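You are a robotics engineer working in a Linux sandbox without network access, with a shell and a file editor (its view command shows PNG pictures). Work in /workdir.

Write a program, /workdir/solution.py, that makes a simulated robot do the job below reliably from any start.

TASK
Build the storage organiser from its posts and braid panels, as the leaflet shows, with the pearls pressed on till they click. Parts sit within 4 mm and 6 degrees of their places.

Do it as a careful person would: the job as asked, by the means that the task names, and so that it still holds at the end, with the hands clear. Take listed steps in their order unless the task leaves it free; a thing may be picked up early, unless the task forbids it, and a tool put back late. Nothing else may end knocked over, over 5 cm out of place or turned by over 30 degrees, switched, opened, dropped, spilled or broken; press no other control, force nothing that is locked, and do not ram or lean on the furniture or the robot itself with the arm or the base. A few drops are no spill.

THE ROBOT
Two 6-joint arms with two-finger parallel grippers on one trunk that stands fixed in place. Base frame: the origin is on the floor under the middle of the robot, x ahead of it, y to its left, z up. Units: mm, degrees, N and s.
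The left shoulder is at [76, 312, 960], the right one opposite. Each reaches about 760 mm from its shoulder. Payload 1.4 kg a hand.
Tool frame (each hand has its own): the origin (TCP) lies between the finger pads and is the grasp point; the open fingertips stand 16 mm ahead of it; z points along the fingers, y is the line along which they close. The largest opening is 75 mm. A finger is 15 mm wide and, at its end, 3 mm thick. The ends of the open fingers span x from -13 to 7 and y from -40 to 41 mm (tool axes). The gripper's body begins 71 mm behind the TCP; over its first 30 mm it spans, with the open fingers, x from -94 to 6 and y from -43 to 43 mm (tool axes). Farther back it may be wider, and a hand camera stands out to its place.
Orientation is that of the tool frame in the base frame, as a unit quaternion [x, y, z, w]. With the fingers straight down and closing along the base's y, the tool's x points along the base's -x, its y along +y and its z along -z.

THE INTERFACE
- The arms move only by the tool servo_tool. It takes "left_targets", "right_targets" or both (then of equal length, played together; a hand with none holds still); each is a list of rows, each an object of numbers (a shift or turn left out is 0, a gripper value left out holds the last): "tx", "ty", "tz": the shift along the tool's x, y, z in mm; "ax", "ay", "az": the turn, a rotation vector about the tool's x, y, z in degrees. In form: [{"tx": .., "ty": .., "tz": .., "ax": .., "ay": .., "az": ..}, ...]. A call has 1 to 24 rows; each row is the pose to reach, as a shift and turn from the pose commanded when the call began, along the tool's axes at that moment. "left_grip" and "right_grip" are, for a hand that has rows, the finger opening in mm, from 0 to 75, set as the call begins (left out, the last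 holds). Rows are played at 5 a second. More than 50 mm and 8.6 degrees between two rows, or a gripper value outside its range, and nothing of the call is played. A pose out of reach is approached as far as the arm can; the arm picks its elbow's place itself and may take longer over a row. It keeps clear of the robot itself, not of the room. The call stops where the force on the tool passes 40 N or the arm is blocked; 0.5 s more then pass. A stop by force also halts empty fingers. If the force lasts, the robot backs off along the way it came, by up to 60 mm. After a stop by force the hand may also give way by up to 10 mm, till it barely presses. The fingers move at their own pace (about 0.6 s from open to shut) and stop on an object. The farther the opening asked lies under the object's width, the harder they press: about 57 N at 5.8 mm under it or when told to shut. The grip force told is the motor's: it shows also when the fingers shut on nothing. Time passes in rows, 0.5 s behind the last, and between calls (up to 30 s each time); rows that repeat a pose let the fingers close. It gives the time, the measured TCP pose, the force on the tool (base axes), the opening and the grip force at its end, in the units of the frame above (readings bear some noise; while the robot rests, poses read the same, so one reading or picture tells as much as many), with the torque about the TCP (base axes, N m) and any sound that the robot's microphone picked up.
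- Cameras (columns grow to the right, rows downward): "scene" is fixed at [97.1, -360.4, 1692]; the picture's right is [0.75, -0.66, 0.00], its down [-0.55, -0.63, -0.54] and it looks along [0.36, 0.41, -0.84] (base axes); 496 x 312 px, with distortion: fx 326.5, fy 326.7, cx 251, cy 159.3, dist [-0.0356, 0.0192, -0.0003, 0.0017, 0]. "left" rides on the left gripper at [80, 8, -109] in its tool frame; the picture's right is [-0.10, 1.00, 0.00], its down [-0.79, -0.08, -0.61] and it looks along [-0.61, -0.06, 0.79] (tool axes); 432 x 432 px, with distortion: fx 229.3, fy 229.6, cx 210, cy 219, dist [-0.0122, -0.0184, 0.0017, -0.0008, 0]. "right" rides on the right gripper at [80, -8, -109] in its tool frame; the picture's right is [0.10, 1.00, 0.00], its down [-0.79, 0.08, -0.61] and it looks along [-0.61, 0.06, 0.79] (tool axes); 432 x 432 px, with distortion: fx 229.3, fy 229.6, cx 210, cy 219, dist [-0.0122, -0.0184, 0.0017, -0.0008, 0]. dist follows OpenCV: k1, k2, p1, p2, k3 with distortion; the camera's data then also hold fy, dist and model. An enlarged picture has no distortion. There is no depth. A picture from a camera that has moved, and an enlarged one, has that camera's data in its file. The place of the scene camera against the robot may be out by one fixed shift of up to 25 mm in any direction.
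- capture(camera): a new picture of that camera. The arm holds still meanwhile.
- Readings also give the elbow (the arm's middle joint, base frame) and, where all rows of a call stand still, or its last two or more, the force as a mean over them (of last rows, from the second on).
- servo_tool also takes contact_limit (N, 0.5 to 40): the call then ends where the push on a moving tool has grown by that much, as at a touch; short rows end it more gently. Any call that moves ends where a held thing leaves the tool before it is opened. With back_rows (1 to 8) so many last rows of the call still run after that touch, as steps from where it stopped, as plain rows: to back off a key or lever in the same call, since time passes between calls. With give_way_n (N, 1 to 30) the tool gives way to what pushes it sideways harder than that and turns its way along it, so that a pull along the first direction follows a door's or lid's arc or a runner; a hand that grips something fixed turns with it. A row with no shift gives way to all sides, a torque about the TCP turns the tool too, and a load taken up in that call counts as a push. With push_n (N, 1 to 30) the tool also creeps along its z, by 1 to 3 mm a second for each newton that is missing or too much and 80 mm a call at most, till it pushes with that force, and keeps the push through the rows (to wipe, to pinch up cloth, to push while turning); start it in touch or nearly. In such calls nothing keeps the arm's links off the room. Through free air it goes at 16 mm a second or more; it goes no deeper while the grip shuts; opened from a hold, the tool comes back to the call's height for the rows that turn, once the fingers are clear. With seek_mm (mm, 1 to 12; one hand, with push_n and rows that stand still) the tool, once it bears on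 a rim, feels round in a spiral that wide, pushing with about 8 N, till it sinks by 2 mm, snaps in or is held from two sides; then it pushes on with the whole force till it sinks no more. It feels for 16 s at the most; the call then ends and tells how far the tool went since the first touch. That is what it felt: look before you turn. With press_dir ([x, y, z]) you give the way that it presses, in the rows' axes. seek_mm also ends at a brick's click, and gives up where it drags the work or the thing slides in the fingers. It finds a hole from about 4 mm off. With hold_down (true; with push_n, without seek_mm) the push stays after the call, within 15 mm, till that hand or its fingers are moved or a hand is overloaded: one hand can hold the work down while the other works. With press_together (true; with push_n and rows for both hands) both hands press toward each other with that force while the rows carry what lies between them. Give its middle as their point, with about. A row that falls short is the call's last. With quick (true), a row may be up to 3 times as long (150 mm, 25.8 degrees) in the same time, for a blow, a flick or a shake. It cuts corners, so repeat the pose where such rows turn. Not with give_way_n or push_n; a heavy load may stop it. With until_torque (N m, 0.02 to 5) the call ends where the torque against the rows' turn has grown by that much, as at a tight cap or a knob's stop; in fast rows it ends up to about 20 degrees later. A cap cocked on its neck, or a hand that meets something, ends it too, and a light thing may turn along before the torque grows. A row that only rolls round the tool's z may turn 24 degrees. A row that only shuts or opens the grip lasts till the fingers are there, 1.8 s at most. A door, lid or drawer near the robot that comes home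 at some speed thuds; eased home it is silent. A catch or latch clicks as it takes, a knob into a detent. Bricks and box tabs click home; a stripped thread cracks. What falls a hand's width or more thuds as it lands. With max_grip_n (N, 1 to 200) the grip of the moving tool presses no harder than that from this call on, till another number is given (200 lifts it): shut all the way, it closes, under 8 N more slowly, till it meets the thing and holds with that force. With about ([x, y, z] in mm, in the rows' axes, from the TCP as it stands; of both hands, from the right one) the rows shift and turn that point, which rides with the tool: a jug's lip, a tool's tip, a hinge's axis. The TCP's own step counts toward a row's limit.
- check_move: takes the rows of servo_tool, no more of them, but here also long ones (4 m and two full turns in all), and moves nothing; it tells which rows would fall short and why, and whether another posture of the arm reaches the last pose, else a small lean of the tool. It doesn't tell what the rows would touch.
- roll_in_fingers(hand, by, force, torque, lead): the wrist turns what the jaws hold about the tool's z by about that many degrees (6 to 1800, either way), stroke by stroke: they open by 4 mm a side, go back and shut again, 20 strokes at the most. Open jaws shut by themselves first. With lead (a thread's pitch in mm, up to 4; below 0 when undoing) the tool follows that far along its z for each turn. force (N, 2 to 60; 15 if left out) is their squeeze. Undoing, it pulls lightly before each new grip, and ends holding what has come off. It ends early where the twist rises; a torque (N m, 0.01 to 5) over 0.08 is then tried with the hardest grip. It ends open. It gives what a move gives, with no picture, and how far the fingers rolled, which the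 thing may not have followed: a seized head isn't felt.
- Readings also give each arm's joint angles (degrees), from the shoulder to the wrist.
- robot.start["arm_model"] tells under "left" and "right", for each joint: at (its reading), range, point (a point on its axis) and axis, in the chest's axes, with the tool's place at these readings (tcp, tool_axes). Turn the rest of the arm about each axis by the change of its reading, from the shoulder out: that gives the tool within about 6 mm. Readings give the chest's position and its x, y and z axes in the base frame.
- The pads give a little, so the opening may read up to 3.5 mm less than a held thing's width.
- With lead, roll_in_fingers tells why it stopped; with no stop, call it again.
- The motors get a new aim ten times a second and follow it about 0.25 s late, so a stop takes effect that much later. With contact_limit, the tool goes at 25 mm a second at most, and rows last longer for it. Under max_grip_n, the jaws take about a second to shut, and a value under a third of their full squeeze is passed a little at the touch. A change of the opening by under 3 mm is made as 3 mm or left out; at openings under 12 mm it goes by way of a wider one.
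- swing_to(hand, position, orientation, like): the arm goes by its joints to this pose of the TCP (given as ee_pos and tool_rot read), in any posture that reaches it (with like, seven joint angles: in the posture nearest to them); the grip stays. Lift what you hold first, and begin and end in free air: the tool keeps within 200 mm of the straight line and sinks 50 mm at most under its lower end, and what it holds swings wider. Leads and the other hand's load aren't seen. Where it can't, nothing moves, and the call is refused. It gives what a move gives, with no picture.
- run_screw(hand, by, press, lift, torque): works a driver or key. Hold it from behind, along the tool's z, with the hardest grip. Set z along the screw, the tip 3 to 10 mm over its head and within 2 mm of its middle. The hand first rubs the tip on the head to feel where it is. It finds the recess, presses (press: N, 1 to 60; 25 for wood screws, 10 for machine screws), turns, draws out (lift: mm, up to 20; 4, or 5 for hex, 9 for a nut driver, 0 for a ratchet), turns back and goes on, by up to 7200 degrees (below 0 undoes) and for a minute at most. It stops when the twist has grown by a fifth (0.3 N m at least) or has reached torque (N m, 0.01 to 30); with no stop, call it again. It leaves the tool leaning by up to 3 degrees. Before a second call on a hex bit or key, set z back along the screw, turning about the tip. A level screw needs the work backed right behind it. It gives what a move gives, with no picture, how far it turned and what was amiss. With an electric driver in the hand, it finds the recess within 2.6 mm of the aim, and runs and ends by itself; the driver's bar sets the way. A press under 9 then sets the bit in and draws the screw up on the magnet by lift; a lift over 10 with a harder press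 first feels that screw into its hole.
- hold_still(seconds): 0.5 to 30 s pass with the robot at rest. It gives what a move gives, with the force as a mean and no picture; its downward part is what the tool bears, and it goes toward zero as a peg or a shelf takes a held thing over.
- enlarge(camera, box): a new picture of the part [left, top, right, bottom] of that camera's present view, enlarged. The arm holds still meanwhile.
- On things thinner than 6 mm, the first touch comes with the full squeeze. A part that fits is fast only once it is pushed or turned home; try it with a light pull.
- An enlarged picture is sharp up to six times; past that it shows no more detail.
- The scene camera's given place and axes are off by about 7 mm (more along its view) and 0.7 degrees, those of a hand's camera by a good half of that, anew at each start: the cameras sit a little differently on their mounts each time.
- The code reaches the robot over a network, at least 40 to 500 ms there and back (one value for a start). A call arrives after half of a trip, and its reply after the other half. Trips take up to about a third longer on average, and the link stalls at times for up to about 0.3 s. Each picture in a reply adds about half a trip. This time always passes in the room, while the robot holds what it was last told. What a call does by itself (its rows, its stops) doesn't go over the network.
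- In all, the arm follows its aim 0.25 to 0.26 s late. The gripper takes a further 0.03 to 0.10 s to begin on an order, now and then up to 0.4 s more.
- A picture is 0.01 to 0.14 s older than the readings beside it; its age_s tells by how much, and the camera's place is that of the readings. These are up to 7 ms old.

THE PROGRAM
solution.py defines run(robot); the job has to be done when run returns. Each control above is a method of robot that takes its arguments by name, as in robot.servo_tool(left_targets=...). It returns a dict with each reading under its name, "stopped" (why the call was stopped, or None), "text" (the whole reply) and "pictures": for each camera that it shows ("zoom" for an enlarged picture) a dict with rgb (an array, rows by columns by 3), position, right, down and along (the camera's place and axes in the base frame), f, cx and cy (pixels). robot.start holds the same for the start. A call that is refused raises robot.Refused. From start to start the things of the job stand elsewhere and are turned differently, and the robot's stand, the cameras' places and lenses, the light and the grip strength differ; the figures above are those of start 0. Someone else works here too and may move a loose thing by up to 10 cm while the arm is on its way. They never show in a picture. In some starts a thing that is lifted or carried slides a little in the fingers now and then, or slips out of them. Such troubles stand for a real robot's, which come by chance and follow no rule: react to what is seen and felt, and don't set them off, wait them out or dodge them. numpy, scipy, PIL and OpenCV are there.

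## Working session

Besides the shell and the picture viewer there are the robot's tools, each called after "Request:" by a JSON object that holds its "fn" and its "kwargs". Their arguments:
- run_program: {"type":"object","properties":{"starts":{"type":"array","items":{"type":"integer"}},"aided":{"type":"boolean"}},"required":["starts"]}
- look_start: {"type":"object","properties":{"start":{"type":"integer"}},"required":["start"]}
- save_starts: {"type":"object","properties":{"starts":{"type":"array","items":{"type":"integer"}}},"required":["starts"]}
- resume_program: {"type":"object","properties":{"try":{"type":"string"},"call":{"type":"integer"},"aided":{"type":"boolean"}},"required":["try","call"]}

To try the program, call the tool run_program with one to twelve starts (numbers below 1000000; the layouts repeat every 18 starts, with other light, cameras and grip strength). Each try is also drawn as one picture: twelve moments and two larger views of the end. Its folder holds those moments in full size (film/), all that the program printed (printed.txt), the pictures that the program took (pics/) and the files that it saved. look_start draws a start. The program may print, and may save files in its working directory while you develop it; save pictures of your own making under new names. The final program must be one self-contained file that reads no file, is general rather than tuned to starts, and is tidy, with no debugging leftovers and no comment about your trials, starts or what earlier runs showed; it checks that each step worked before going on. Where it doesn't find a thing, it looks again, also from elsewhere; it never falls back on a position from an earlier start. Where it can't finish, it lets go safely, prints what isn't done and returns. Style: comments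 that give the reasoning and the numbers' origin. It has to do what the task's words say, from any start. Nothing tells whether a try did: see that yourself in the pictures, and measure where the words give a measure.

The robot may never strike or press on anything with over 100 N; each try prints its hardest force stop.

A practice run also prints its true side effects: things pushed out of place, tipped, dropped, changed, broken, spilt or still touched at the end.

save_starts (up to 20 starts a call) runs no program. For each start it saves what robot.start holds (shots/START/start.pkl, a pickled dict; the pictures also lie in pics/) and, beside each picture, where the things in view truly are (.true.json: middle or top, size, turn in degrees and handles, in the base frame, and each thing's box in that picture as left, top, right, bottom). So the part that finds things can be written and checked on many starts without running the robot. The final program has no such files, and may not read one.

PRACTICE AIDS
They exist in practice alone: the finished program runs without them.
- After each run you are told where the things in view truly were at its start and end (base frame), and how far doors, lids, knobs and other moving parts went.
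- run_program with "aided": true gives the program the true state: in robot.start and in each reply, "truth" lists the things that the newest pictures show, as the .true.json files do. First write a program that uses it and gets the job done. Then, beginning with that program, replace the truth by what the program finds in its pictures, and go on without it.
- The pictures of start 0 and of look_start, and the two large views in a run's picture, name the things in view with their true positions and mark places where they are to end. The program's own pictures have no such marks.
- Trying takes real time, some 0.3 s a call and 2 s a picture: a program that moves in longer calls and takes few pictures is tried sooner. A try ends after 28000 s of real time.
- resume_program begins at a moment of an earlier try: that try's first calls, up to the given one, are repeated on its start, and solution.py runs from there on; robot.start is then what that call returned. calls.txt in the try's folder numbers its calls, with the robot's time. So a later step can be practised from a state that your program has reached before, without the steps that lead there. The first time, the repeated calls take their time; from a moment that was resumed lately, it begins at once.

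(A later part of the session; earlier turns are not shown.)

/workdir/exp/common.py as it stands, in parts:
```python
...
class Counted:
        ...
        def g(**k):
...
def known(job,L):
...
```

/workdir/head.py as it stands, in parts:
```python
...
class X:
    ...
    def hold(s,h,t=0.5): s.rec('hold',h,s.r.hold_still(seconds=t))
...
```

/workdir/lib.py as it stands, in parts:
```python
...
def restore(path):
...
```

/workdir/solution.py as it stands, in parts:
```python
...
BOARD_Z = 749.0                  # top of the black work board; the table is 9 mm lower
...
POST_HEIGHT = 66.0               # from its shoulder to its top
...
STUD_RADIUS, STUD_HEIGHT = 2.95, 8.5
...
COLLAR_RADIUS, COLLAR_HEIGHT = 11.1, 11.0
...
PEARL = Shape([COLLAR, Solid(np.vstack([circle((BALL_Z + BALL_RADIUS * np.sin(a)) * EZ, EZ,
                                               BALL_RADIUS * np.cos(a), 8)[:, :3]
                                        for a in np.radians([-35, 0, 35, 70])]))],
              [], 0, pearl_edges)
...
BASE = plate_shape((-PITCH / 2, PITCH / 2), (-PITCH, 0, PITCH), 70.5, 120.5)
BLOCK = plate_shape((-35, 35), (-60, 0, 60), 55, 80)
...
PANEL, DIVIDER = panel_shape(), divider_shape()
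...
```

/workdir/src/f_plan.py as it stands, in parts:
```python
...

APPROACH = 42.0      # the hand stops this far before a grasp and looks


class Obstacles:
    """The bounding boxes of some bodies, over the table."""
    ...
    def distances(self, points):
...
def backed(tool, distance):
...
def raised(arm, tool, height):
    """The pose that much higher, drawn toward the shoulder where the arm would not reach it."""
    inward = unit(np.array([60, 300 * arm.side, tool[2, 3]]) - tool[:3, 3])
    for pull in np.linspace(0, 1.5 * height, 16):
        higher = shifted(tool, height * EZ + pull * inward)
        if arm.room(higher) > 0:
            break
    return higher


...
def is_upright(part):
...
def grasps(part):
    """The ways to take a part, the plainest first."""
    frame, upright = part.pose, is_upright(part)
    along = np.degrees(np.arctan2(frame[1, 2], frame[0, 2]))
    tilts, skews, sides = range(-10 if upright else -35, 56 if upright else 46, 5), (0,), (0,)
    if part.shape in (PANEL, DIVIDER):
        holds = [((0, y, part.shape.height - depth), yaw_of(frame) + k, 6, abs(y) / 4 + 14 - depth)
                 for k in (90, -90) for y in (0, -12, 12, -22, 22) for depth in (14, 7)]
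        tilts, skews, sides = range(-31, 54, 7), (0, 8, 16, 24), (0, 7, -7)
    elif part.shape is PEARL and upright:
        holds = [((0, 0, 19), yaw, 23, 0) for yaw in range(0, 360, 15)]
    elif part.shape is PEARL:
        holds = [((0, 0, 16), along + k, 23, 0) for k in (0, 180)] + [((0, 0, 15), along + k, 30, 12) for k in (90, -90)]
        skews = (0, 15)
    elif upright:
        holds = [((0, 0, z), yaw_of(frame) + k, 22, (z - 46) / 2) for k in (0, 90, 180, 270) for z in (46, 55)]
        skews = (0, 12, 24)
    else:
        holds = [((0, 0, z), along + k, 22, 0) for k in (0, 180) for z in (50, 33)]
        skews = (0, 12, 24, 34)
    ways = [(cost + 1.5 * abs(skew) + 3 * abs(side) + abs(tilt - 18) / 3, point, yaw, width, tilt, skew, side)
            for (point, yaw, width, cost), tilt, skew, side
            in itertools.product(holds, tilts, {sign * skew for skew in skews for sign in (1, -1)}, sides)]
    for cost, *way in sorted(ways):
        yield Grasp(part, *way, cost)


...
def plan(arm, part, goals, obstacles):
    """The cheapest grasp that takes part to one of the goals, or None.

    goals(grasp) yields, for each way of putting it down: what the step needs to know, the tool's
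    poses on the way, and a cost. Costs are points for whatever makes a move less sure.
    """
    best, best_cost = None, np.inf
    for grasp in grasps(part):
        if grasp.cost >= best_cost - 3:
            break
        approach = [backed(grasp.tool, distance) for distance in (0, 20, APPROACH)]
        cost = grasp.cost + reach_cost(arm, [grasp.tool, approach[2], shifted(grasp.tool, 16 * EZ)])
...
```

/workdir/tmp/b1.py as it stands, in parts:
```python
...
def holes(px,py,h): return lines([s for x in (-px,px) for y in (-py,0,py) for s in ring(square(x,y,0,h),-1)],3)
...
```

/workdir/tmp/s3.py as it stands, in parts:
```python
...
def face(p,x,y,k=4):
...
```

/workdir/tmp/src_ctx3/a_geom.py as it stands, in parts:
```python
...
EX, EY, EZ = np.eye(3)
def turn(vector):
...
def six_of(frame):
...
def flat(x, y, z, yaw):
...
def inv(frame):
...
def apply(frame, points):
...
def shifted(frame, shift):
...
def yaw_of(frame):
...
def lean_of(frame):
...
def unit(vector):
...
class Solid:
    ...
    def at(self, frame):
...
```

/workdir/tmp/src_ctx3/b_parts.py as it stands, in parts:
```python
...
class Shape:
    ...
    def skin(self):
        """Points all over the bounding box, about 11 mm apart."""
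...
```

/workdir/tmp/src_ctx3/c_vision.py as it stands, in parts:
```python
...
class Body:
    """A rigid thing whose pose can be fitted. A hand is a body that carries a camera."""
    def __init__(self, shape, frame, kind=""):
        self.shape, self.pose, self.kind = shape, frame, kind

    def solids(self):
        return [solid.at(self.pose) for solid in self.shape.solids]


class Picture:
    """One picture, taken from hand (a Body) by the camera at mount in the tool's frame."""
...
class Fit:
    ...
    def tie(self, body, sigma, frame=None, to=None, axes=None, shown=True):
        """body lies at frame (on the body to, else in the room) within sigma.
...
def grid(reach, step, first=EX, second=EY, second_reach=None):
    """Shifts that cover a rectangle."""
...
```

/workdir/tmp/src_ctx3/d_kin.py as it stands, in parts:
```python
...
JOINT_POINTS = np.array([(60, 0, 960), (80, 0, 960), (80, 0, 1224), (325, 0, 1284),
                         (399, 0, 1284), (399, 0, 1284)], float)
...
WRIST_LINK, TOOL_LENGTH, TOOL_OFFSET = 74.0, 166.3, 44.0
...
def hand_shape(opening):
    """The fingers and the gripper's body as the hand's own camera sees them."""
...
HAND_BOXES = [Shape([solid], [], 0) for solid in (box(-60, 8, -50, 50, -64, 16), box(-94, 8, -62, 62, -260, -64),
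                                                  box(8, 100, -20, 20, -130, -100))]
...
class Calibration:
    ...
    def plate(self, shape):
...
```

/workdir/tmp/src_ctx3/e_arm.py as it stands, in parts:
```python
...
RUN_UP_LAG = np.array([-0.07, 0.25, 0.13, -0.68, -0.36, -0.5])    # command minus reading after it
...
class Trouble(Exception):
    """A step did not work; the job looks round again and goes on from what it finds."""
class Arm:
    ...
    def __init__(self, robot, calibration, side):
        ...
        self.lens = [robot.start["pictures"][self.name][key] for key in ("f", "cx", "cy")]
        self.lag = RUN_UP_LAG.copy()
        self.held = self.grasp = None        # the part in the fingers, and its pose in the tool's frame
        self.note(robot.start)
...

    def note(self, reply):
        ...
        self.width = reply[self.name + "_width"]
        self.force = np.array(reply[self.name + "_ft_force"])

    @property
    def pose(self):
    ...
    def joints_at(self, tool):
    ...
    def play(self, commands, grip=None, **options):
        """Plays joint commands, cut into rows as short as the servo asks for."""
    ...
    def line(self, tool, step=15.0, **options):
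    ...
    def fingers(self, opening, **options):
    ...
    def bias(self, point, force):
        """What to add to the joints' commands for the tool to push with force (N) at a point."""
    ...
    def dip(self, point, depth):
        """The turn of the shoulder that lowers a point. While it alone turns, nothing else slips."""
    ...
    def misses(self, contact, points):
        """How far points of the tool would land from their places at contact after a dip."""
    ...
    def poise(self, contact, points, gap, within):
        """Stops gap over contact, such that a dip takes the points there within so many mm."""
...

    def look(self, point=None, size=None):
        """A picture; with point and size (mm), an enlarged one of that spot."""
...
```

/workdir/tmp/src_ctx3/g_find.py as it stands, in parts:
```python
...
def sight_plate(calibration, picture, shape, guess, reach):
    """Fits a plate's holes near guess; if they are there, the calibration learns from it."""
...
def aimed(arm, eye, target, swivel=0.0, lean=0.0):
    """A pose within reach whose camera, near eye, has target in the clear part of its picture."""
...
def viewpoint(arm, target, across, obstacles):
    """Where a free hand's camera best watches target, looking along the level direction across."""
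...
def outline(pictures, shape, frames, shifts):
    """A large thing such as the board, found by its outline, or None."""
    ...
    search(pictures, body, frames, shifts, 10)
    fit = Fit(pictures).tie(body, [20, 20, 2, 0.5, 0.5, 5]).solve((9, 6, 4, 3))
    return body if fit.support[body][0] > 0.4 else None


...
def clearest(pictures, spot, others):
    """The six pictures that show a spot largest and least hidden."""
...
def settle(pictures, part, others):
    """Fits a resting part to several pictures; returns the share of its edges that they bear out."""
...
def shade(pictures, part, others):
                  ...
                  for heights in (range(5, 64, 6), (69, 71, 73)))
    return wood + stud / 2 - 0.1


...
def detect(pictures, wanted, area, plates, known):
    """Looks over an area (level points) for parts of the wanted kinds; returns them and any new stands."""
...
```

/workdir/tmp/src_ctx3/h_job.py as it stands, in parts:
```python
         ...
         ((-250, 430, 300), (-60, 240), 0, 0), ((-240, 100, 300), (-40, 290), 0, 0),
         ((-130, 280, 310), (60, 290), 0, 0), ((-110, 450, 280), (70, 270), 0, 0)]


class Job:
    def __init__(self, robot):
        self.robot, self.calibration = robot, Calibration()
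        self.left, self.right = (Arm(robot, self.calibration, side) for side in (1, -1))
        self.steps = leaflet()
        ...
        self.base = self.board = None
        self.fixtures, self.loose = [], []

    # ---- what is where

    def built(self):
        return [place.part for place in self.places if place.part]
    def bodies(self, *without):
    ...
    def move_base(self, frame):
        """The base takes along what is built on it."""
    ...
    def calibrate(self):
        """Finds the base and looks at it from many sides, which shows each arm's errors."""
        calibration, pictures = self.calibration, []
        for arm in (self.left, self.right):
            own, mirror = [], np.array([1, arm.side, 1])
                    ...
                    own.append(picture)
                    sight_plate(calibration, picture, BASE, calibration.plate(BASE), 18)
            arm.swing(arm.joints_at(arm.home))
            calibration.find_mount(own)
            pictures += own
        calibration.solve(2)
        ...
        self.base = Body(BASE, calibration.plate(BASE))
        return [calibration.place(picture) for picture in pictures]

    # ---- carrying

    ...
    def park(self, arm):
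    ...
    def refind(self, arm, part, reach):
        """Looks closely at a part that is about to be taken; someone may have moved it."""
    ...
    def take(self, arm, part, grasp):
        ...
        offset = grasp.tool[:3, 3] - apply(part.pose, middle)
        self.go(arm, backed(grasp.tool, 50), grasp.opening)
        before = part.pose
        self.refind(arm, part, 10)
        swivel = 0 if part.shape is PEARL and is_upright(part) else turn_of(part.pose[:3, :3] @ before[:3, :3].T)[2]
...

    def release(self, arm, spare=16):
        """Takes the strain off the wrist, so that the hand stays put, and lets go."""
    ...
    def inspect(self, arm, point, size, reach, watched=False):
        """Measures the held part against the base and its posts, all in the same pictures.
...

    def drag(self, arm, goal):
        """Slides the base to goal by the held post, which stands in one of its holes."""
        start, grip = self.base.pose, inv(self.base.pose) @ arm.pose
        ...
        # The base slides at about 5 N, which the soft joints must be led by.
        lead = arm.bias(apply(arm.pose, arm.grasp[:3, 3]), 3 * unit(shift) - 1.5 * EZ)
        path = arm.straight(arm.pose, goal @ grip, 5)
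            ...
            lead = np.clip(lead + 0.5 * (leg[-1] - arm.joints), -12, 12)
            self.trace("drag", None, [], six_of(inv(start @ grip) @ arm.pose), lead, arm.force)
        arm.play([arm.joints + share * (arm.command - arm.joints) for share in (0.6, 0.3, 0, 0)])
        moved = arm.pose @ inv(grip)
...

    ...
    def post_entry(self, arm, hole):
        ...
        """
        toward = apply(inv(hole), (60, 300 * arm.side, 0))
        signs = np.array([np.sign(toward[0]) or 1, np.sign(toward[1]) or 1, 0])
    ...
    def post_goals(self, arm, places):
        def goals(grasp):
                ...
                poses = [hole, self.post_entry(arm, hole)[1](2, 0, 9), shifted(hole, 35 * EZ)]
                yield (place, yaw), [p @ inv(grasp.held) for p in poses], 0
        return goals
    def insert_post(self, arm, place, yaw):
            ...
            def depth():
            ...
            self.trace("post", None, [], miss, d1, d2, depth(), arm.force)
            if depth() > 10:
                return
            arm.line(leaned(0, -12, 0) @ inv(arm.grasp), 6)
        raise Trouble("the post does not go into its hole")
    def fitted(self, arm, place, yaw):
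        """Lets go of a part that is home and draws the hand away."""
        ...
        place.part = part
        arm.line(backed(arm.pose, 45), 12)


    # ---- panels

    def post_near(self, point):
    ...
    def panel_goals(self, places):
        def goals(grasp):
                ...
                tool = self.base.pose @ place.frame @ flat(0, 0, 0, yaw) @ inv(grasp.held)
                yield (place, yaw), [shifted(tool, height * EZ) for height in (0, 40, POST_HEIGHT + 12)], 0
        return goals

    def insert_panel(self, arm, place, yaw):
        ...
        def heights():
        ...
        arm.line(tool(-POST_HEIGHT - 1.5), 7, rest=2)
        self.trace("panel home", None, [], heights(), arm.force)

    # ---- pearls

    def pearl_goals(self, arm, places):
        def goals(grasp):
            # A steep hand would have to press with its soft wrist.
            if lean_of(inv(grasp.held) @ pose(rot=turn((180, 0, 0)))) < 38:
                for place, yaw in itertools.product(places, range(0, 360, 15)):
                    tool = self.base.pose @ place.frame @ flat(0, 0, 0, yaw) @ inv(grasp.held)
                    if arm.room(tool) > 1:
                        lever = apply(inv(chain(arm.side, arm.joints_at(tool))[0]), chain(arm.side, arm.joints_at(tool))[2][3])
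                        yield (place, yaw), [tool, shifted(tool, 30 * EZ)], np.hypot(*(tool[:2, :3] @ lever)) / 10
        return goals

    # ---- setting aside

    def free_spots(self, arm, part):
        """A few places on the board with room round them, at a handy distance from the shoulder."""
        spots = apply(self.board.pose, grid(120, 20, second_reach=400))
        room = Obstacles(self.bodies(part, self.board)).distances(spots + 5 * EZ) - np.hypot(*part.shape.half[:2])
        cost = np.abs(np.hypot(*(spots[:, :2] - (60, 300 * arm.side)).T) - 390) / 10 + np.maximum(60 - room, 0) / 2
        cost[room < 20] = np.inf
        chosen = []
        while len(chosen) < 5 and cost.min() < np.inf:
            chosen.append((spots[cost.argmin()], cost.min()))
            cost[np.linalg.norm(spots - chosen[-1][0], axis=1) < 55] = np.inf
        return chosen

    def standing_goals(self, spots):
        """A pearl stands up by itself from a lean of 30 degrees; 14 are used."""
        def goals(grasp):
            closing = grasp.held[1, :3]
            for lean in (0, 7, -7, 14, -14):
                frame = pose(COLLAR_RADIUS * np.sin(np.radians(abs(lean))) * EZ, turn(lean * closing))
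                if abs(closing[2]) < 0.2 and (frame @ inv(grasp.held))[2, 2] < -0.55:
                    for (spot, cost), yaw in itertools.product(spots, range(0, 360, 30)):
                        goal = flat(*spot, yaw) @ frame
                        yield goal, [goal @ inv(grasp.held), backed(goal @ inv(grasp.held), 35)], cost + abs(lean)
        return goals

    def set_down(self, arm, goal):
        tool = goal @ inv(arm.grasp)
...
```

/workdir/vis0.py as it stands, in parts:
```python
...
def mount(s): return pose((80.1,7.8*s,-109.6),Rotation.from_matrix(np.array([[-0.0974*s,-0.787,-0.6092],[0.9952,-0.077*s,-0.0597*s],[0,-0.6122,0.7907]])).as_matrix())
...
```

```bash
cd /workdir; python3 - <<'E'
p='src/h_job.py'; s=open(p).read()
a=s.index('    # ---- pearls'); s=s[:a]
s+='''    # ---- pearls

    def pearl_goals(self, places):
        def goals(grasp):
            # A steep hand would have to press with its soft wrist.
            if -grasp.held[2, 2] > np.cos(np.radians(38)):
                for place, yaw in itertools.product(places, range(0, 360, 15)):
                    tool = self.base.pose @ place.frame @ flat(0, 0, 0, yaw) @ inv(grasp.held)
                    lever = tool[:2, :3] @ (TOOL_OFFSET, 0, TOOL_LENGTH + WRIST_LINK)
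                    yield (place, yaw), [tool, shifted(tool, 30 * EZ)], np.hypot(*lever) / 10 + 3 * places.index(place)
        return goals

    def press_pearl(self, arm, place, yaw):
        """The socket finds the stud from about 2.5 mm off, and clicks on under 10 to 20 N."""
        post = self.post_near(apply(self.base.pose, place.frame[:3, 3]))

        def seat(height):
            return apply(post.pose, (POST_HEIGHT + height) * EZ)

        def tool(height):
            return flat(*seat(height), yaw_of(self.base.pose) + yaw) @ inv(arm.grasp)

        def height():
            return apply(inv(post.pose) @ arm.pose, arm.grasp[:3, 3])[2] - POST_HEIGHT

        self.go(arm, tool(25))
        self.inspect(arm, seat(10), 200, 8)
        arm.heard = ""
        for attempt in range(6):
            arm.poise(tool(STUD_HEIGHT), [arm.grasp[:3, 3]], 5, 1.5)
            self.inspect(arm, seat(10), 90, 2.5)
            if np.abs(arm.misses(tool(STUD_HEIGHT), [arm.grasp[:3, 3]])[0, :2]).max() > 0.9:
                arm.poise(tool(STUD_HEIGHT), [arm.grasp[:3, 3]], 5, 0.9)
            self.trace("pearl over", None, [], arm.misses(tool(STUD_HEIGHT), [arm.grasp[:3, 3]])[0], height())
            arm.play([arm.command + arm.dip(seat(0), height() - 4.5)] * 3)
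            arm.line(tool(0), 2, rest=1)
            self.trace("pearl down", None, [], height(), arm.force)
            for force in (9, 15, 21, 28, 36) if height() < 4 else ():
                # The wrist is led by a little less, as its friction helps it hold.
                arm.play([arm.joints_at(tool(0)) + arm.bias(seat(0), -force * EZ) * (1, 1, 1, 0.8, 0.8, 0.8)] * 4)
                self.trace("press", None, [], force, height(), arm.force, arm.heard)
                if "snap" in arm.heard:
                    arm.play([arm.joints_at(tool(0))] * 3)
                    return self.fitted(arm, place, yaw)
            arm.line(tool(22), 5)
        raise Trouble("the pearl does not click on")

    # ---- setting parts aside

    def free_spots(self, arm, part):
        """A few places on the board with room round them, at a handy distance from the shoulder."""
        spots = apply(self.board.pose, grid(135, 15, second_reach=405))
        room = Obstacles(self.bodies(part, self.board) + self.way()).distances(spots + 5 * EZ)
        room -= np.hypot(*(np.abs(part.pose[:2, :3]) @ part.shape.half)) * 0.7
        cost = np.abs(np.hypot(*(spots[:, :2] - arm.shoulder[:2]).T) - 380) / 10 + np.maximum(60 - room, 0) / 2
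        cost[(room < 18) | (np.linalg.norm(spots - part.pose[:3, 3], axis=1) < 25)] = np.inf
        chosen = []
        while len(chosen) < 5 and cost.min() < np.inf:
            chosen.append((spots[cost.argmin()], cost.min()))
            cost[np.linalg.norm(spots - chosen[-1][0], axis=1) < 55] = np.inf
        return chosen

    def standing_goals(self, arm, part):
        """A pearl rights itself from a lean of 30 degrees; up to 14 are used."""
        spots = self.free_spots(arm, part)

        def goals(grasp):
            closing = grasp.held[1, :3]
            for lean in (0, 7, -7, 14, -14):
                frame = pose(COLLAR_RADIUS * np.sin(np.radians(abs(lean))) * EZ, turn(lean * closing))
                if abs(closing[2]) < 0.2 and (frame @ inv(grasp.held))[2, 2] < -0.55:
                    for (spot, cost), yaw in itertools.product(spots, range(0, 360, 30)):
                        rest = flat(*spot, yaw)
                        tool = rest @ frame @ inv(grasp.held)
                        yield (rest @ frame, rest), [tool, backed(tool, 35)], cost + abs(lean)
        return goals

    def handy_goals(self, arm, part):
        """The part rests as it did, but nearer; if it lies, then across the arm's way, which suits the wrist."""
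        spots, middle = self.free_spots(arm, part), apply(part.pose, part.shape.centre)
        start = shifted(part.pose, -np.r_[middle[:2], middle[2] - np.abs(part.pose[2, :3]) @ part.shape.half])
        start = pose(start[:3, 3], start[:3, :3])

        def goals(grasp):
            for (spot, cost), yaw in itertools.product(spots, range(0, 360, 20)):
                rest = flat(*spot, yaw) @ start
                tool, outward = rest @ inv(grasp.held), unit((spot - arm.shoulder) * (1, 1, 0))
                awry = 0 if is_upright(part) else 60 * abs(rest[:3, 2] @ outward - 0.35)
                if awry < 20:
                    yield (rest, rest), [tool, backed(tool, 35)], cost + awry
        return goals

    def set_down(self, arm, goal, rest):
        tool = goal @ inv(arm.grasp)
        self.go(arm, shifted(tool, 20 * EZ))
        arm.line(shifted(tool, -2.5 * EZ), 4, rest=2)
        self.trace("set", None, [], six_of(inv(tool) @ arm.pose), arm.force)
        part = self.release(arm, 24)
        part.pose = shifted(rest, (part.pose[:3, 3] - goal[:3, 3]) * (1, 1, 0))
        self.loose.append(part)
        arm.line(backed(arm.pose, APPROACH), 10)

    # ---- bringing the base within reach

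    def work_pose(self):
        """The pose nearest to WORK_SPOT that the base can slide to, staying on the board and off the fixtures."""
        fixtures = Obstacles([body for body in self.fixtures if body is not self.board])
        rim = grid(BASE.half[0], 10, second_reach=BASE.half[1])

        def free(shift):
            end = apply(self.base.pose, rim) + shift
            # The corner posts, on which the pearls are pressed, stay over the board.
            return ((np.abs(apply(inv(self.board.pose), end)[:, :2]) < BOARD.half[:2] + 6).all()
                    and all(fixtures.distances(end - share * shift - 8 * EZ).min() > 10 for share in (0, 0.25, 0.5, 0.75)))

        def cost(shift):
            return np.linalg.norm((self.base.pose[:2, 3] + shift[:2] - WORK_SPOT) * (1, 0.7)) + 0.2 * abs(shift[1])

        shift = next(filter(free, sorted(grid(200, 5, second_reach=35), key=cost)), np.zeros(3))
        return shifted(self.base.pose, shift) if cost(np.zeros(3)) > cost(shift) + 35 else None

    def way(self):
        """The room that the base still has to pass through."""
        if self.slide_to is None:
            return []
        shift = self.slide_to[:3, 3] - self.base.pose[:3, 3]
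        return [Body(BASE, shifted(self.base.pose, share * shift)) for share in (0, 0.5, 1)]

    def slide_base(self, post):
        """Takes hold of a post that stands in the base, and draws the base along by it."""
        shift = self.slide_to[:3, 3] - self.base.pose[:3, 3]

        def goals(grasp):
            yield (), [shifted(grasp.tool, shift)], 10 * grasp.skew
        plans = [(arm, plan(arm, post, goals, Obstacles(self.bodies(post)))) for arm in (self.left, self.right)]
        arm, grasp = min(plans, key=lambda entry: entry[1].cost + 10 * (entry[0] is self.right) if entry[1] else np.inf)
        if grasp:
            self.park(self.other(arm))
            self.go(arm, backed(grasp.tool, APPROACH), grasp.opening)
            self.inspect(arm, post.pose[:3, 3], 220, 8)
            arm.line(post.pose @ inv(grasp.held), 10, rest=2)
            arm.fingers(0, max_grip_n=200)
            self.drag(arm, post.pose[:3, 3], shifted(self.base.pose, shift))
            arm.fingers(grasp.opening)
            arm.line(backed(arm.pose, APPROACH), 12)
            self.inspect(arm, post.pose[:3, 3], 260, 20)
        self.slide_to = None

    # ---- what to do next

    def moves(self, part, places, clearing):
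        """The ways on for a part, as goals and the step that ends them, and what each costs extra."""
        for arm in sorted((self.left, self.right), key=lambda arm: np.linalg.norm(part.pose[:3, 3] - arm.shoulder)):
            if np.linalg.norm(part.pose[:2, 3] - arm.shoulder[:2]) > 740:
                continue
            if part.shape in (PANEL, DIVIDER):
                yield arm, self.panel_goals(places), self.insert_panel, 0
                continue
            if part.shape is not PEARL:
                yield arm, self.post_goals(arm, places), self.insert_post, 0
            elif places and is_upright(part):
                yield arm, self.pearl_goals(places), self.press_pearl, 0
            if part.shape is PEARL and (clearing or not is_upright(part)):
                yield arm, self.standing_goals(arm, part), self.set_down, 0
            yield arm, self.handy_goals(arm, part), self.set_down, 15 if clearing or not is_upright(part) else 60

    def advance(self, parts, places, clearing=False):
        """Takes one of the parts to one of the places, or else a step on its way there."""
        def urgency(part):
            # Parts that lie or stand far off need a steep hand, for which there is more room early on.
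            return -min(np.linalg.norm(part.pose[:3, 3] - arm.shoulder) for arm in (self.left, self.right)) \\
                - 300 * (is_upright(part) == (part.shape is PEARL))

        best = (np.inf,)
        for part in sorted(parts, key=urgency):
            own = [place for place in places if place.kind == part.kind]
            for arm, goals, finish, extra in self.moves(part, own, clearing):
                grasp = plan(arm, part, goals, Obstacles(self.bodies(part))) if best[0] > max(55, extra) else None
                if grasp and grasp.cost + extra + 25 * part.moves < best[0]:
                    best = (grasp.cost + extra + 25 * part.moves, arm, part, grasp, finish)
        if best[0] == np.inf:
            raise Stuck("no grasp takes the %s on" % parts[0].kind)
        cost, arm, part, grasp, finish = best
        self.trace("PLAN", None, [], part.kind, apply(part.pose, part.shape.centre).round(), int(lean_of(part.pose)), arm.name, finish.__name__, "cost %d tilt %d skew %d" % (cost, lean_of(grasp.tool @ pose(rot=turn((180, 0, 0)))), grasp.skew), grasp.goal[0].frame[:2, 3] if finish != self.set_down else grasp.goal[1][:2, 3].round())
        if finish == self.insert_panel:
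            self.watch(arm, grasp)
        else:
            self.park(self.other(arm))
        self.take(arm, part, grasp)
        part.moves += finish == self.set_down and not (part.shape is PEARL and lean_of(grasp.goal[1]) < 30 <= lean_of(part.pose))
        self.pending = functools.partial(finish, arm, *grasp.goal)

    def open_places(self):
        """The empty places of the first step that is not complete."""
        return next(filter(None, ([place for place in step if not place.part] for step in self.steps)), [])

    def step(self):
        places = self.open_places()
        if self.pending:
            self.pending()
            self.pending = None
        elif self.missing():
            self.search_table()
        elif self.slide_to is not None:
            anchor = min(self.steps[0], key=lambda place: np.hypot(*place.frame[:2, 3]) + place.frame[0, 3] / 9)
            way = Obstacles(self.way())
            blocking = [part for part in self.loose if part.shape not in (PANEL, DIVIDER)
                        and way.distances(apply(part.pose, part.shape.skin())).min() < 14]
            if not anchor.part:
                parts = [part for part in self.loose if part.kind == anchor.kind]
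                self.advance([part for part in parts if part in blocking]
                             or [part for part in parts if is_upright(part)] or parts, [anchor])
            elif blocking:
                self.advance(blocking, places, clearing=True)
            else:
                self.slide_base(anchor.part)
        else:
            self.advance([part for part in self.loose if any(part.kind == place.kind for place in places)], places)
'''
s=s.replace('''        self.fixtures, self.loose = [], []
''','''        self.fixtures, self.loose = [], []
        self.slide_to = None      # where the base has yet to be slid to
        self.pending = None       # the step that ends the carrying of a held part
        self.focus = None         # where the work is going on
''')
s=s.replace('''(-110, 450, 280), (70, 270), 0, 0)]
''','''(-110, 450, 280), (70, 270), 0, 0)]
WORK_SPOT = np.array([365.0, 20])    # with the base here, both arms reach its places with a hand that leans little


class Stuck(Exception):
    """The job cannot go on."""
''')
s=s.replace('''        calibration, pictures = self.calibration, []
''','''        calibration, pictures, close = self.calibration, [], []
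''')
s=s.replace('''                    sight_plate(calibration, picture, BASE, calibration.plate(BASE), 18)
            arm.swing''','''                    sight_plate(calibration, picture, BASE, calibration.plate(BASE), 18)
                    if index >= 5:
                        close += [arm.look(frame=[left, 0, left + 216, 216]) for left in (0, 216)]
            arm.swing''')
s=s.replace('''        return [calibration.place(picture) for picture in pictures]

''','''        return [[calibration.place(picture) for picture in group] for group in (pictures, close)]

    def survey(self):
        whole, close = self.calibrate()
        base = self.base.pose
        board = outline(whole, BOARD, [flat(*base[:2, 3], BOARD_Z, yaw_of(base) + yaw) for yaw in (0, -3, 3)], grid(100, 10))
        if not board:
            raise Stuck("the work board is not to be found")
        # The leaflet leans back by 30 degrees on a low foot, somewhere behind the board.
        easel = outline(whole, LEAFLET, [board.pose @ flat(275, 0, -3, yaw) @ pose(rot=turn((0, 30, 0)))
                                         for yaw in range(-18, 19, 6)], grid(70, 10, second_reach=220))
        self.board = board
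        self.fixtures += [board, easel] if easel else [board]
        self.find(whole + close, apply(board.pose, grid(280, 4, second_reach=480) + 40 * EX))
        self.slide_to = self.work_pose()

    def missing(self):
        """The kinds of the parts whose whereabouts are not known."""
        kinds = [place.kind for place in self.places if not place.part]
        for part in self.loose + [arm.held for arm in (self.left, self.right) if arm.held]:
            kinds.remove(part.kind)
        return kinds

    def find(self, pictures, area):
        plates = [body for body in self.bodies() if body.shape in (BOARD, BASE, BLOCK)]
        parts, stands = detect(pictures, self.missing(), area, plates, self.bodies(self.board))
        self.loose += parts
        self.fixtures += stands
        self.trace("found", None, [], [(p.kind, apply(p.pose, p.shape.centre).round().tolist(), int(lean_of(p.pose))) for p in parts], self.missing())

    def look_round(self, centre):
        """Looks at a spot from four sides, forgets the parts that have gone from there, and seeks the missing ones."""
        centre = np.r_[centre[:2], BOARD_Z]
        arm = min((self.left, self.right), key=lambda arm: np.linalg.norm(centre - arm.shoulder))
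        self.park(self.other(arm))
        back, pictures = unit((arm.shoulder - centre) * (1, 1, 0)), []
        for azimuth, distance, height in ((-55, 170, 250), (0, 190, 240), (55, 170, 250), (0, 60, 290)):
            self.go(arm, aimed(arm, centre + distance * turn((0, 0, azimuth)) @ back + height * EZ, centre), 75)
            pictures += [arm.look(), arm.look(centre, 250)]
        for part in list(self.loose):
            middle, before = apply(part.pose, part.shape.centre), part.pose
            clear = clearest(pictures, middle, self.bodies(part))
            if np.linalg.norm(middle - centre) < 160 and len(clear) > 3:
                if settle(clear, part, self.bodies(part)) < 0.45:
                    self.trace("gone", clear[:2], [part], part.kind, middle)
                    self.loose.remove(part)
                part.pose = before
        self.find(pictures, centre + grid(220, 4))

    def search_table(self):
        for y, x in itertools.product((300, 60, -180, -380), (-90, 130)):
            if self.missing():
                self.look_round(apply(self.board.pose, (x, y, 0)))
        if self.missing():
            raise Stuck("not to be found: " + ", ".join(self.missing()))

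''')
s=s.replace('''        self.go(arm, backed(grasp.tool, 50), grasp.opening)
        before = part.pose
        self.refind(arm, part, 10)''','''        self.focus = apply(part.pose, middle)
        self.go(arm, backed(grasp.tool, APPROACH), grasp.opening)
        before = part.pose
        self.refind(arm, part, 9 if part.shape in (PANEL, DIVIDER) else 15)''')
s=s.replace('''    def drag(self, arm, goal):
        """Slides the base to goal by the held post, which stands in one of its holes."""''','''    def drag(self, arm, hole, goal):
        """Slides the base to goal by the gripped post, which stands in a hole."""''')
s=s.replace("arm.bias(apply(arm.pose, arm.grasp[:3, 3]), 3 * unit(shift)","arm.bias(hole, 3 * unit(shift)")
s=s.replace('''            self.trace("drag", None, [], six_of(inv(start @ grip) @ arm.pose), lead, arm.force)
''','')
s=s.replace("apply(inv(hole), (60, 300 * arm.side, 0))","apply(inv(hole), arm.shoulder)")
s=s.replace("yield (place, yaw), [p @ inv(grasp.held) for p in poses], 0","yield (place, yaw), [p @ inv(grasp.held) for p in poses], 2 * places.index(place)")
s=s.replace('''            if depth() > 10:
                return
''','''            if depth() > 10:
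                return self.fitted(arm, place, yaw)
''')
s=s.replace('''        self.trace("panel home", None, [], heights(), arm.force)
''','''        self.trace("panel home", None, [], heights(), arm.force)
        self.fitted(arm, place, yaw)
''')
s=s.replace('''for height in (0, 40, POST_HEIGHT + 12)], 0
        return goals
''','''for height in (0, 40, POST_HEIGHT + 22)], 0
        return goals

    def watch(self, arm, grasp):
        """A hand's own camera sees a panel edge on, so the other hand's looks at its face."""
        place, yaw = grasp.goal
        frame = self.base.pose @ place.frame @ flat(0, 0, 0, yaw)
        hand = [Body(shape, shifted(frame @ inv(grasp.held), height * EZ)) for shape in HAND_BOXES for height in (0, 50, 100)]
        if np.linalg.norm(arm.pose[:2, 3] - frame[:2, 3]) < 220:
            self.go(arm, backed(grasp.tool, APPROACH), grasp.opening)
        other = self.other(arm)
        self.go(other, viewpoint(other, apply(frame, POST_HEIGHT * EZ), frame[:3, 0], Obstacles(self.bodies() + hand)), 75)
''')
s=s.replace("        arm.line(backed(arm.pose, 45), 12)\n\n\n","        arm.line(backed(arm.pose, APPROACH), 12)\n\n")
s=s.replace("        start = pose(start[:3, 3], start[:3, :3])\n","")
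s+='''
    def recover(self):
        """After a mishap: a part still in the fingers is kept; otherwise the place is looked over anew."""
        for arm in (self.left, self.right):
            if arm.held and self.pending and arm.width > 3 and self.setbacks % 3:
                arm.line(raised(arm, arm.pose, 25), 8)
                return
        for arm in (self.left, self.right):
            if arm.held or arm.width < 28:
                if arm.held and self.pending:
                    self.focus = arm.pose[:3, 3]
                arm.held = None
                arm.fingers(arm.width + 25)
                arm.line(backed(arm.pose, APPROACH), 10)
        self.pending = None
        if self.focus is not None:
            self.look_round(self.focus)

    def build(self):
        self.survey()
        while self.open_places():
            try:
                self.step()
            except Trouble as trouble:
                self.setbacks += 1
                self.trace("TROUBLE", None, [], trouble)
                if self.setbacks > 12:
                    raise Stuck(str(trouble))
                self.recover()
        for arm in (self.left, self.right):
            self.park(arm)
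'''
s=s.replace('''        self.focus = None         # where the work is going on
''','''        self.focus = None         # where the work is going on
        self.setbacks = 0
''')
open(p,'w').write(s)

p='src/e_arm.py'; s=open(p).read()
s=s.replace('''        self.lag = RUN_UP_LAG.copy()
''','''        self.shoulder = JOINT_POINTS[0] + 300 * side * EY
        self.lag, self.heard = RUN_UP_LAG.copy(), ""
''')
s=s.replace('''        self.force = np.array(reply[self.name + "_ft_force"])
''','''        self.force = np.array(reply[self.name + "_ft_force"])
        self.heard += str(reply.get("heard") or "")
''')
s=s[:s.index('    def look(')]+'''    def look(self, point=None, size=None, frame=None):
        """A picture; with point and size (mm), or a frame (pixels), an enlarged one of that spot."""
        if point is not None:
            focal, *centre = self.lens
            x, y, z = apply(inv(self.pose @ self.calibration.mount[self.side]), point)
            half = int(np.clip(focal * size / 2 / z * (1 + (x * x + y * y) / z ** 2 / 2), 36, 215))
            u, v = np.clip(centre + focal * np.array([x, y]) / z, half, 431 - half)
            frame = [int(u) - half, int(v) - half, int(u) + half, int(v) + half]
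        if frame:
            raw = self.robot.enlarge(camera=self.name, box=frame)["pictures"]["zoom"]
        else:
            raw = self.robot.capture(camera=self.name)["pictures"][self.name]
        picture = Picture(raw)
        picture.side, picture.hand = self.side, Body(hand_shape(self.width), np.eye(4))
        return self.calibration.place(picture)


'''
open(p,'w').write(s)
p='src/c_vision.py'; s=open(p).read()
s=s.replace("        self.shape, self.pose, self.kind = shape, frame, kind\n","        self.shape, self.pose, self.kind = shape, frame, kind\n        self.shade = self.moves = 0\n")
s=s.replace('''
    def solids(self):
        return [solid.at(self.pose) for solid in self.shape.solids]
''','')
if not s.endswith('\n\n\n'): s=s.rstrip('\n')+'\n\n\n'
open(p,'w').write(s)
p='src/g_find.py'; s=open(p).read()
s=s.replace("tie(body, [20, 20, 2, 0.5, 0.5, 5])","tie(body, [20, 20, 0.1, 0.02, 0.02, 5])")
s=s.replace("wood + stud / 2 - 0.1","wood + stud / 2 - 0.15")
open(p,'w').write(s.rstrip('\n')+'\n\n\n')
p='src/f_plan.py'; s=open(p).read()
s=s.replace("unit(np.array([60, 300 * arm.side, tool[2, 3]]) - tool[:3, 3])","unit((arm.shoulder - tool[:3, 3]) * (1, 1, 0))")
open(p,'w').write(s)
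E
cat > tmp/dry.py <<'E'
from lib import *
import sys,time
cv2.setNumThreads(1)
def tr(self,what,pic,b,*a):
    if what=='PLAN': print('  ',*a,'%.0fs'%(time.time()-T[0])); T[0]=time.time()
Job.trace=tr; T=[0]
def go(self,arm,tool,opening=None,without=()):
    if arm.room(tool)<0: print('    go out of reach',arm.name,round(arm.room(tool),1))
    arm.joints=arm.joints_at(tool)
def take(self,arm,part,g): self.loose.remove(part); arm.held,arm.grasp=part,g.held
def insert_post(self,arm,place,yaw):
    part,arm.held=arm.held,None; part.pose=self.base.pose@place.frame@flat(0,0,0,yaw); place.part=part; arm.joints=arm.joints_at(part.pose@inv(arm.grasp))
def insert_panel(self,*a): insert_post(self,*a)
def press_pearl(self,*a): insert_post(self,*a)
def set_down(self,arm,goal,rest): part,arm.held=arm.held,None; part.pose=rest; self.loose.append(part)
def slide_base(self,post): print('   slide',self.slide_to[:2,3].round()); self.move_base(self.slide_to); self.slide_to=None
for f in (go,take,insert_post,insert_panel,press_pearl,set_down,slide_base): setattr(Job,f.__name__,f)
for s in sys.argv[1:]:
    job=restore(s if '/' in s else '021_start%s/job2.pkl'%s); t0=T[0]=time.time()
    job.pending=None
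    for a in (job.left,job.right): a.shoulder=JOINT_POINTS[0]+300*a.side*EY
    for p in job.loose: p.moves=0
    job.slide_to=job.work_pose(); print(s,job.base.pose[:2,3].round(),job.missing()); job.missing=lambda:[]
    try:
        while job.open_places(): job.step()
    except (Stuck,Trouble,IndexError) as e: print('STUCK',e)
    print('  time',round(time.time()-t0))
E
(python3 tmp/dry.py 4 > tmp/o1.txt 2>&1 &  python3 tmp/dry.py 15 > tmp/o2.txt 2>&1; wait); cat tmp/o1.txt tmp/o2.txt
```

```text
Still running in the background as job /tmp/bash_jobs.1000/36f3f901e964 (pid 4068).
```

```bash
cd /workdir; ps aux | grep dry.py | head; kill -- -$(cat /tmp/bash_jobs.1000/36f3f901e964/pid) 2>/dev/null; sleep 1; head -c 3000 tmp/o1.txt; echo ------; head -c 3000 tmp/o2.txt
```

```text
agent     4201  0.0  0.0   4320  2604 ?        S    22:11   0:00 grep dry.py
4 [502. 100.] []
   dark post [368. 504. 788.] 0 left insert_post cost 2 tilt 14 skew 0 [-50.   0.] 0s
   light post [388. 198. 791.] 0 left insert_post cost 2 tilt 19 skew 0 [ 50. 100.] 0s
   slide [367.  70.]
   light post [484. 487. 792.] 0 left insert_post cost 0 tilt 19 skew 0 [  50. -100.] 1s
   light post [373. 459. 791.] 0 left insert_post cost 0 tilt 20 skew 0 [ -50. -100.] 1s
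   dark post [701. 460. 749.] 89 left set_down cost 67 tilt 45 skew 0 [330. 480.] 1s
   dark post [324. 506. 762.] 89 left insert_post cost 51 tilt 25 skew 0 [50.  0.] 1s
   light post [673. 388. 751.] 90 left set_down cost 68 tilt 45 skew 12 [365. 440.] 1s
   light post [384. 416. 761.] 90 left insert_post cost 56 tilt 35 skew 0 [-50. 100.] 2s
   red panel [ 584. -110.  780.] 2 right insert_panel cost 29 tilt 19 skew 14 [ 50. -50.] 1s
   red panel [ 524. -235.  780.] 0 right insert_panel cost 0 tilt 18 skew 0 [-50.  50.] 0s
   red panel [ 453. -110.  780.] 1 right insert_panel cost 0 tilt 18 skew 0 [-50. -50.] 0s
   red panel [ 388. -236.  780.] 0 right insert_panel cost 4 tilt 32 skew 0 [50. 50.] 0s
   green panel [ 524. -108.  780.] 0 right insert_panel cost 0 tilt 18 skew 0 [   0. -100.] 0s
   green panel [ 454. -236.  780.] 2 right insert_panel cost 14 tilt 39 skew 0 [  0. 100.] 1s
   divider [ 583. -236.  804.] 2 right insert_panel cost 21 tilt 19 skew 14 [0. 0.] 1s
   pearl [607. 180. 762.] 88 left set_down cost 37 tilt 25 skew 0 [400. 416.] 1s
   pearl [441. 516. 759.] 88 left set_down cost 31 tilt 0 skew 0 [343. 492.] 1s
   pearl [403. 267. 759.] 89 left set_down cost 39 tilt 45 skew 0 [400. 326.] 1s
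   pearl [400. 326. 764.] 0 left press_pearl cost 13 tilt 10 skew 0 [  50. -100.] 6s
   pearl [399. 431. 762.] 88 left set_down cost 49 tilt 0 skew 0 [415. 431.] 1s
   pearl [339. 506. 763.] 88 left set_down cost 50 tilt 0 skew 0 [394. 268.] 1s
   pearl [304. 328. 759.] 88 left set_down cost 46 tilt 35 skew 0 [339. 506.] 3s
   pearl [339. 506. 765.] 0 left press_pearl cost 13 tilt 10 skew 0 [ 50. 100.] 6s
   pearl [400. 281. 762.] 88 left set_down cost 75 tilt 0 skew 0 [343. 492.] 1s
   pearl [414. 446. 761.] 88 left set_down cost 76 tilt 0 skew 0 [415. 446.] 1s
   pearl [414. 461. 761.] 88 left set_down cost 100 tilt 0 skew 0 [390. 427.] 1s
   pearl [339. 506. 763.] 88 left set_down cost 98 tilt 0 skew 0 [357. 514.] 1s
   pearl [369. 506. 762.] 88 left set_down cost 125 tilt 0 skew 0 [394. 268.] 1s
   pearl [399. 416. 762.] 88 left set_down cost 126 tilt 0 skew 0 [400. 461.] 1s
   pearl [399. 476. 762.] 88 left set_down cost 147 tilt 0 skew 0 [390. 442.] 1s
   pearl [400. 281. 762.] 88 left set_down cost 149 tilt 0 skew 0 [343. 492.] 1s
   pearl [399. 431. 762.] 88 left set_down cost 175 tilt 0 skew 0 [390. 427.] 1s
   pearl [339. 506. 763.] 88 left set_down cost 173 tilt 0 skew 0 [357. 514.] 1s
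   pearl [369. 506. 762.] 88 left set_down cost 200 tilt 0 skew 0 [394. 268.] 1s
   pearl [399. 416. 762.] 88 left set_down cost 201 tilt 0 skew 0 [400. 461.] 1s
   p------
15 [552.  -3.] []
   dark post [497. 260. 787.] 0 left insert_post cost 0 tilt 19 skew 0 [-50.   0.] 0s
   pearl [419.  50. 761.] 87 left set_down cost 37 tilt 0 skew 0 [442. 227.] 1s
   slide [417.  -3.]
   light post [696. 246. 781.] 0 left insert_post cost 18 tilt 40 skew 0 [  50. -100.] 0s
   light post [694. 308. 781.] 0 left insert_post cost 7 tilt 40 skew 0 [ 50. 100.] 0s
   light post [500. 372. 792.] 0 left insert_post cost 0 tilt 19 skew 0 [ -50. -100.] 0s
   dark post [398. 148. 786.] 0 left insert_post cost 1 tilt 14 skew 0 [50.  0.] 0s
   light post [380. 196. 791.] 0 left insert_post cost 0 tilt 19 skew 0 [-50. 100.] 0s
   red panel [ 566. -339.  780.] 0 right insert_panel cost 12 tilt 18 skew 0 [ 50. -50.] 2s
   red panel [ 633. -213.  780.] 0 right insert_panel cost 49 tilt 46 skew 24 [-50. -50.] 2s
   red panel [ 502. -213.  780.] 0 right insert_panel cost 0 tilt 18 skew 0 [-50.  50.] 0s
   red panel [ 437. -339.  780.] 0 right insert_panel cost 4 tilt 32 skew 0 [50. 50.] 0s
   green panel [ 567. -213.  780.] 1 right insert_panel cost 10 tilt 18 skew 0 [   0. -100.] 0s
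   green panel [ 502. -338.  780.] 0 right insert_panel cost 5 tilt 32 skew 0 [  0. 100.] 0s
   divider [ 634. -339.  802.] 2 right insert_panel cost 52 tilt 52 skew 24 [0. 0.] 2s
   pearl [590. 383. 759.] 88 left set_down cost 25 tilt 45 skew 0 [376. 404.] 1s
   pearl [376. 404. 764.] 0 left press_pearl cost 16 tilt 10 skew 0 [ 50. 100.] 7s
   pearl [508. 314. 760.] 88 left set_down cost 50 tilt 40 skew 0 [481. 403.] 1s
   pearl [481. 403. 763.] 0 left press_pearl cost 17 tilt 14 skew 0 [ -50. -100.] 6s
   pearl [451. 238. 762.] 87 left set_down cost 54 tilt 25 skew 0 [421. 209.] 0s
   pearl [421. 209. 764.] 0 left press_pearl cost 41 tilt 10 skew 0 [-50. 100.] 5s
   pearl [420. 327. 759.] 88 left set_down cost 27 tilt 45 skew 0 [436. 358.] 1s
   pearl [436. 358. 764.] 0 left press_pearl cost 26 tilt 35 skew 0 [  50. -100.] 3s
  time 34
```

```bash
cd /workdir; python3 - <<'E'
p='src/h_job.py'; s=open(p).read()
a=s.index('    def moves(self'); b=s.index('        cost, arm, part, grasp, finish = best')
s=s[:a]+'''    def move_for(self, part, places, clearing):
        """The most direct way on for a part that is not too chancy, as cost, arm, grasp and last step."""
        def ways(arm):
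            if part.shape in (PANEL, DIVIDER):
                yield self.panel_goals(places), self.insert_panel, 0
                return
            if part.shape is not PEARL:
                yield self.post_goals(arm, places), self.insert_post, 0
            elif places and is_upright(part):
                yield self.pearl_goals(places), self.press_pearl, 0
            elif clearing or not is_upright(part):
                yield self.standing_goals(arm, part), self.set_down, 0
            # Other parts go first, as that may make room, but a lying post needs the base still bare.
            yield self.handy_goals(arm, part), self.set_down, 60 * (part.shape is PEARL or is_upright(part))

        arms = sorted((self.left, self.right), key=lambda arm: np.linalg.norm(part.pose[:3, 3] - arm.shoulder))
        arms = [arm for arm in arms if np.linalg.norm(part.pose[:2, 3] - arm.shoulder[:2]) < 740]
        best = (np.inf,)
        for options in zip(*map(ways, arms)):
            for arm, (goals, finish, extra) in zip(arms, options):
                grasp = plan(arm, part, goals, Obstacles(self.bodies(part)))
                if grasp and grasp.cost + extra < best[0]:
                    best = (grasp.cost + extra, arm, grasp, finish)
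                if best[0] < 85 + 20 * part.moves:
                    return best
        return best

    def advance(self, parts, places, clearing=False):
        """Takes one of the parts to one of the places, or else a step on its way there."""
        def urgency(part):
            # Parts that lie or stand far off need a steep hand, for which there is more room early on.
            return -min(np.linalg.norm(part.pose[:3, 3] - arm.shoulder) for arm in (self.left, self.right)) \\
                - 300 * (is_upright(part) == (part.shape is PEARL))

        best = (np.inf,)
        for part in sorted(parts, key=urgency):
            move = self.move_for(part, [place for place in places if place.kind == part.kind], clearing)
            if move[0] < best[0]:
                best = (*move, part)
            if best[0] < 62:
                break
        if best[0] == np.inf or best[-1].moves > 4:
            raise Stuck("no grasp takes the %s on" % parts[0].kind)
'''+s[b:].replace("cost, arm, part, grasp, finish = best","cost, arm, grasp, finish, part = best")
s=s.replace("part.moves += finish == self.set_down and not (part.shape is PEARL and lean_of(grasp.goal[1]) < 30 <= lean_of(part.pose))","part.moves += 1")
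s=s.replace("itertools.product(places, range(0, 360, 15)):\n                    tool = self.base.pose @ place.frame @ flat(0, 0, 0, yaw) @ inv(grasp.held)\n                    lever","itertools.product(places, range(0, 360, 30)):\n                    tool = self.base.pose @ place.frame @ flat(0, 0, 0, yaw) @ inv(grasp.held)\n                    lever")
open(p,'w').write(s)
p='src/f_plan.py'; s=open(p).read()
s=s.replace("best_cost - 3","best_cost - SLACK").replace("hand stops this far before a grasp and looks\n","hand stops this far before a grasp and looks\nSLACK = 6.0          # a plan that is not cheaper by this much is not worth looking for\n").replace("for yaw in range(0, 360, 15)]","for yaw in range(0, 360, 20)]")
open(p,'w').write(s)
E
(timeout 250 python3 tmp/dry.py 4 7 1 8 > tmp/o1.txt 2>&1 &  timeout 250 python3 tmp/dry.py 3 13 9 > tmp/o2.txt 2>&1; wait); cat tmp/o1.txt tmp/o2.txt | awk '!/cost ([0-9]|1[0-9]|2[0-4]) /' | sed 's/ left / L /;s/ right / R /;s/insert_//' | tr -s ' '
```

```text
4 [502. 100.] []
 slide [367. 70.]
 dark post [701. 460. 749.] 89 L set_down cost 56 tilt 45 skew 0 [396. 344.] 1s
 dark post [400. 371. 761.] 89 L set_down cost 27 tilt 0 skew 0 [396. 344.] 5s
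 dark post [400. 371. 761.] 89 L set_down cost 27 tilt 0 skew 0 [396. 344.] 5s
 light post [673. 388. 751.] 90 L set_down cost 53 tilt 45 skew 12 [298. 521.] 1s
 dark post [400. 371. 761.] 89 L post cost 28 tilt 25 skew 0 [50. 0.] 1s
 light post [324. 506. 762.] 90 L post cost 30 tilt 35 skew 0 [-50. 100.] 1s
 red panel [ 584. -110. 780.] 2 R panel cost 29 tilt 19 skew 14 [ 50. -50.] 0s
 pearl [403. 267. 759.] 89 L set_down cost 36 tilt 40 skew 0 [399. 416.] 3s
 pearl [304. 328. 759.] 88 L set_down cost 45 tilt 35 skew 0 [399. 431.] 3s
 pearl [441. 516. 759.] 88 L set_down cost 75 tilt 0 skew 0 [343. 492.] 2s
 pearl [339. 506. 763.] 88 L set_down cost 27 tilt 35 skew 0 [399. 476.] 1s
 pearl [607. 180. 762.] 88 L set_down cost 85 tilt 25 skew 0 [400. 401.] 1s
 pearl [399. 416. 762.] 88 L set_down cost 27 tilt 35 skew 0 [399. 476.] 0s
 time 43
7 [407. -48.] []
 pearl [522. 194. 760.] 88 L set_down cost 46 tilt 25 skew 0 [245. -32.] 1s
 pearl [285. 309. 759.] 88 L set_down cost 33 tilt 35 skew 0 [245. -32.] 5s
 pearl [366. 226. 760.] 87 L set_down cost 92 tilt 19 skew 0 [245. -32.] 4s
 pearl [433. 109. 760.] 90 L set_down cost 103 tilt 19 skew 0 [254. -21.] 2s
 time 25
1 [502. 99.] []
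 slide [367. 69.]
 red panel [ 582. -111. 780.] 3 R panel cost 30 tilt 19 skew 14 [ 50. -50.] 1s
 pearl [660. 438. 752.] 89 L set_down cost 37 tilt 45 skew 0 [386. 491.] 0s
 pearl [319. 319. 759.] 88 L set_down cost 43 tilt 35 skew 0 [386. 491.] 3s
 pearl [461. 386. 760.] 88 L set_down cost 74 tilt 35 skew 0 [386. 491.] 2s
 pearl [463. 265. 759.] 88 L set_down cost 78 tilt 19 skew 0 [386. 491.] 1s
 time 18
8 [500. 49.] []
 pearl [397. 105. 760.] 88 L set_down cost 41 tilt 45 skew 0 [323. 245.] 1s
 slide [365. 19.]
 pearl [687. 297. 755.] 0 L press_pearl cost 31 tilt 35 skew 0 [ 50. -100.] 1s
 pearl [391. 438. 759.] 87 L set_down cost 40 tilt 19 skew 0 [414. 440.] 1s
 pearl [342. 336. 759.] 88 L set_down cost 37 tilt 35 skew 0 [414. 440.] 1s
 time 13
3 [552. 100.] []
 pearl [407. 231. 760.] 87 L set_down cost 44 tilt 19 skew 0 [432. 372.] 1s
 slide [412. 65.]
 red panel [ 634. -110. 780.] 1 R panel cost 53 tilt 46 skew 22 [ 50. -50.] 2s
 red panel [ 437. -236. 780.] 0 R panel cost 25 tilt 39 skew 0 [50. 50.] 2s
 divider [ 634. -236. 803.] 2 R panel cost 53 tilt 46 skew 24 [0. 0.] 2s
 pearl [413. 457. 760.] 87 L set_down cost 28 tilt 19 skew 0 [388. 492.] 0s
 time 19
13 [500. 50.] []
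 slide [365. 20.]
 pearl [345. 349. 759.] 88 L set_down cost 34 tilt 45 skew 0 [414. 441.] 2s
 pearl [510. 403. 760.] 87 L set_down cost 92 tilt 19 skew 0 [390. 393.] 1s
 pearl [398. 381. 762.] 87 L set_down cost 26 tilt 35 skew 0 [414. 441.] 0s
 time 22
9 [453. -53.] ['pearl']
 pearl [337. 7. 760.] 88 L set_down cost 39 tilt 45 skew 0 [525. 352.] 1s
 pearl [299. 74. 759.] 87 L set_down cost 62 tilt 25 skew 0 [341. 161.] 1s
 slide [363. -18.]
 pearl [285. 315. 761.] 88 L set_down cost 29 tilt 45 skew 0 [435. 354.] 1s
STUCK list index out of range
 time 11
```

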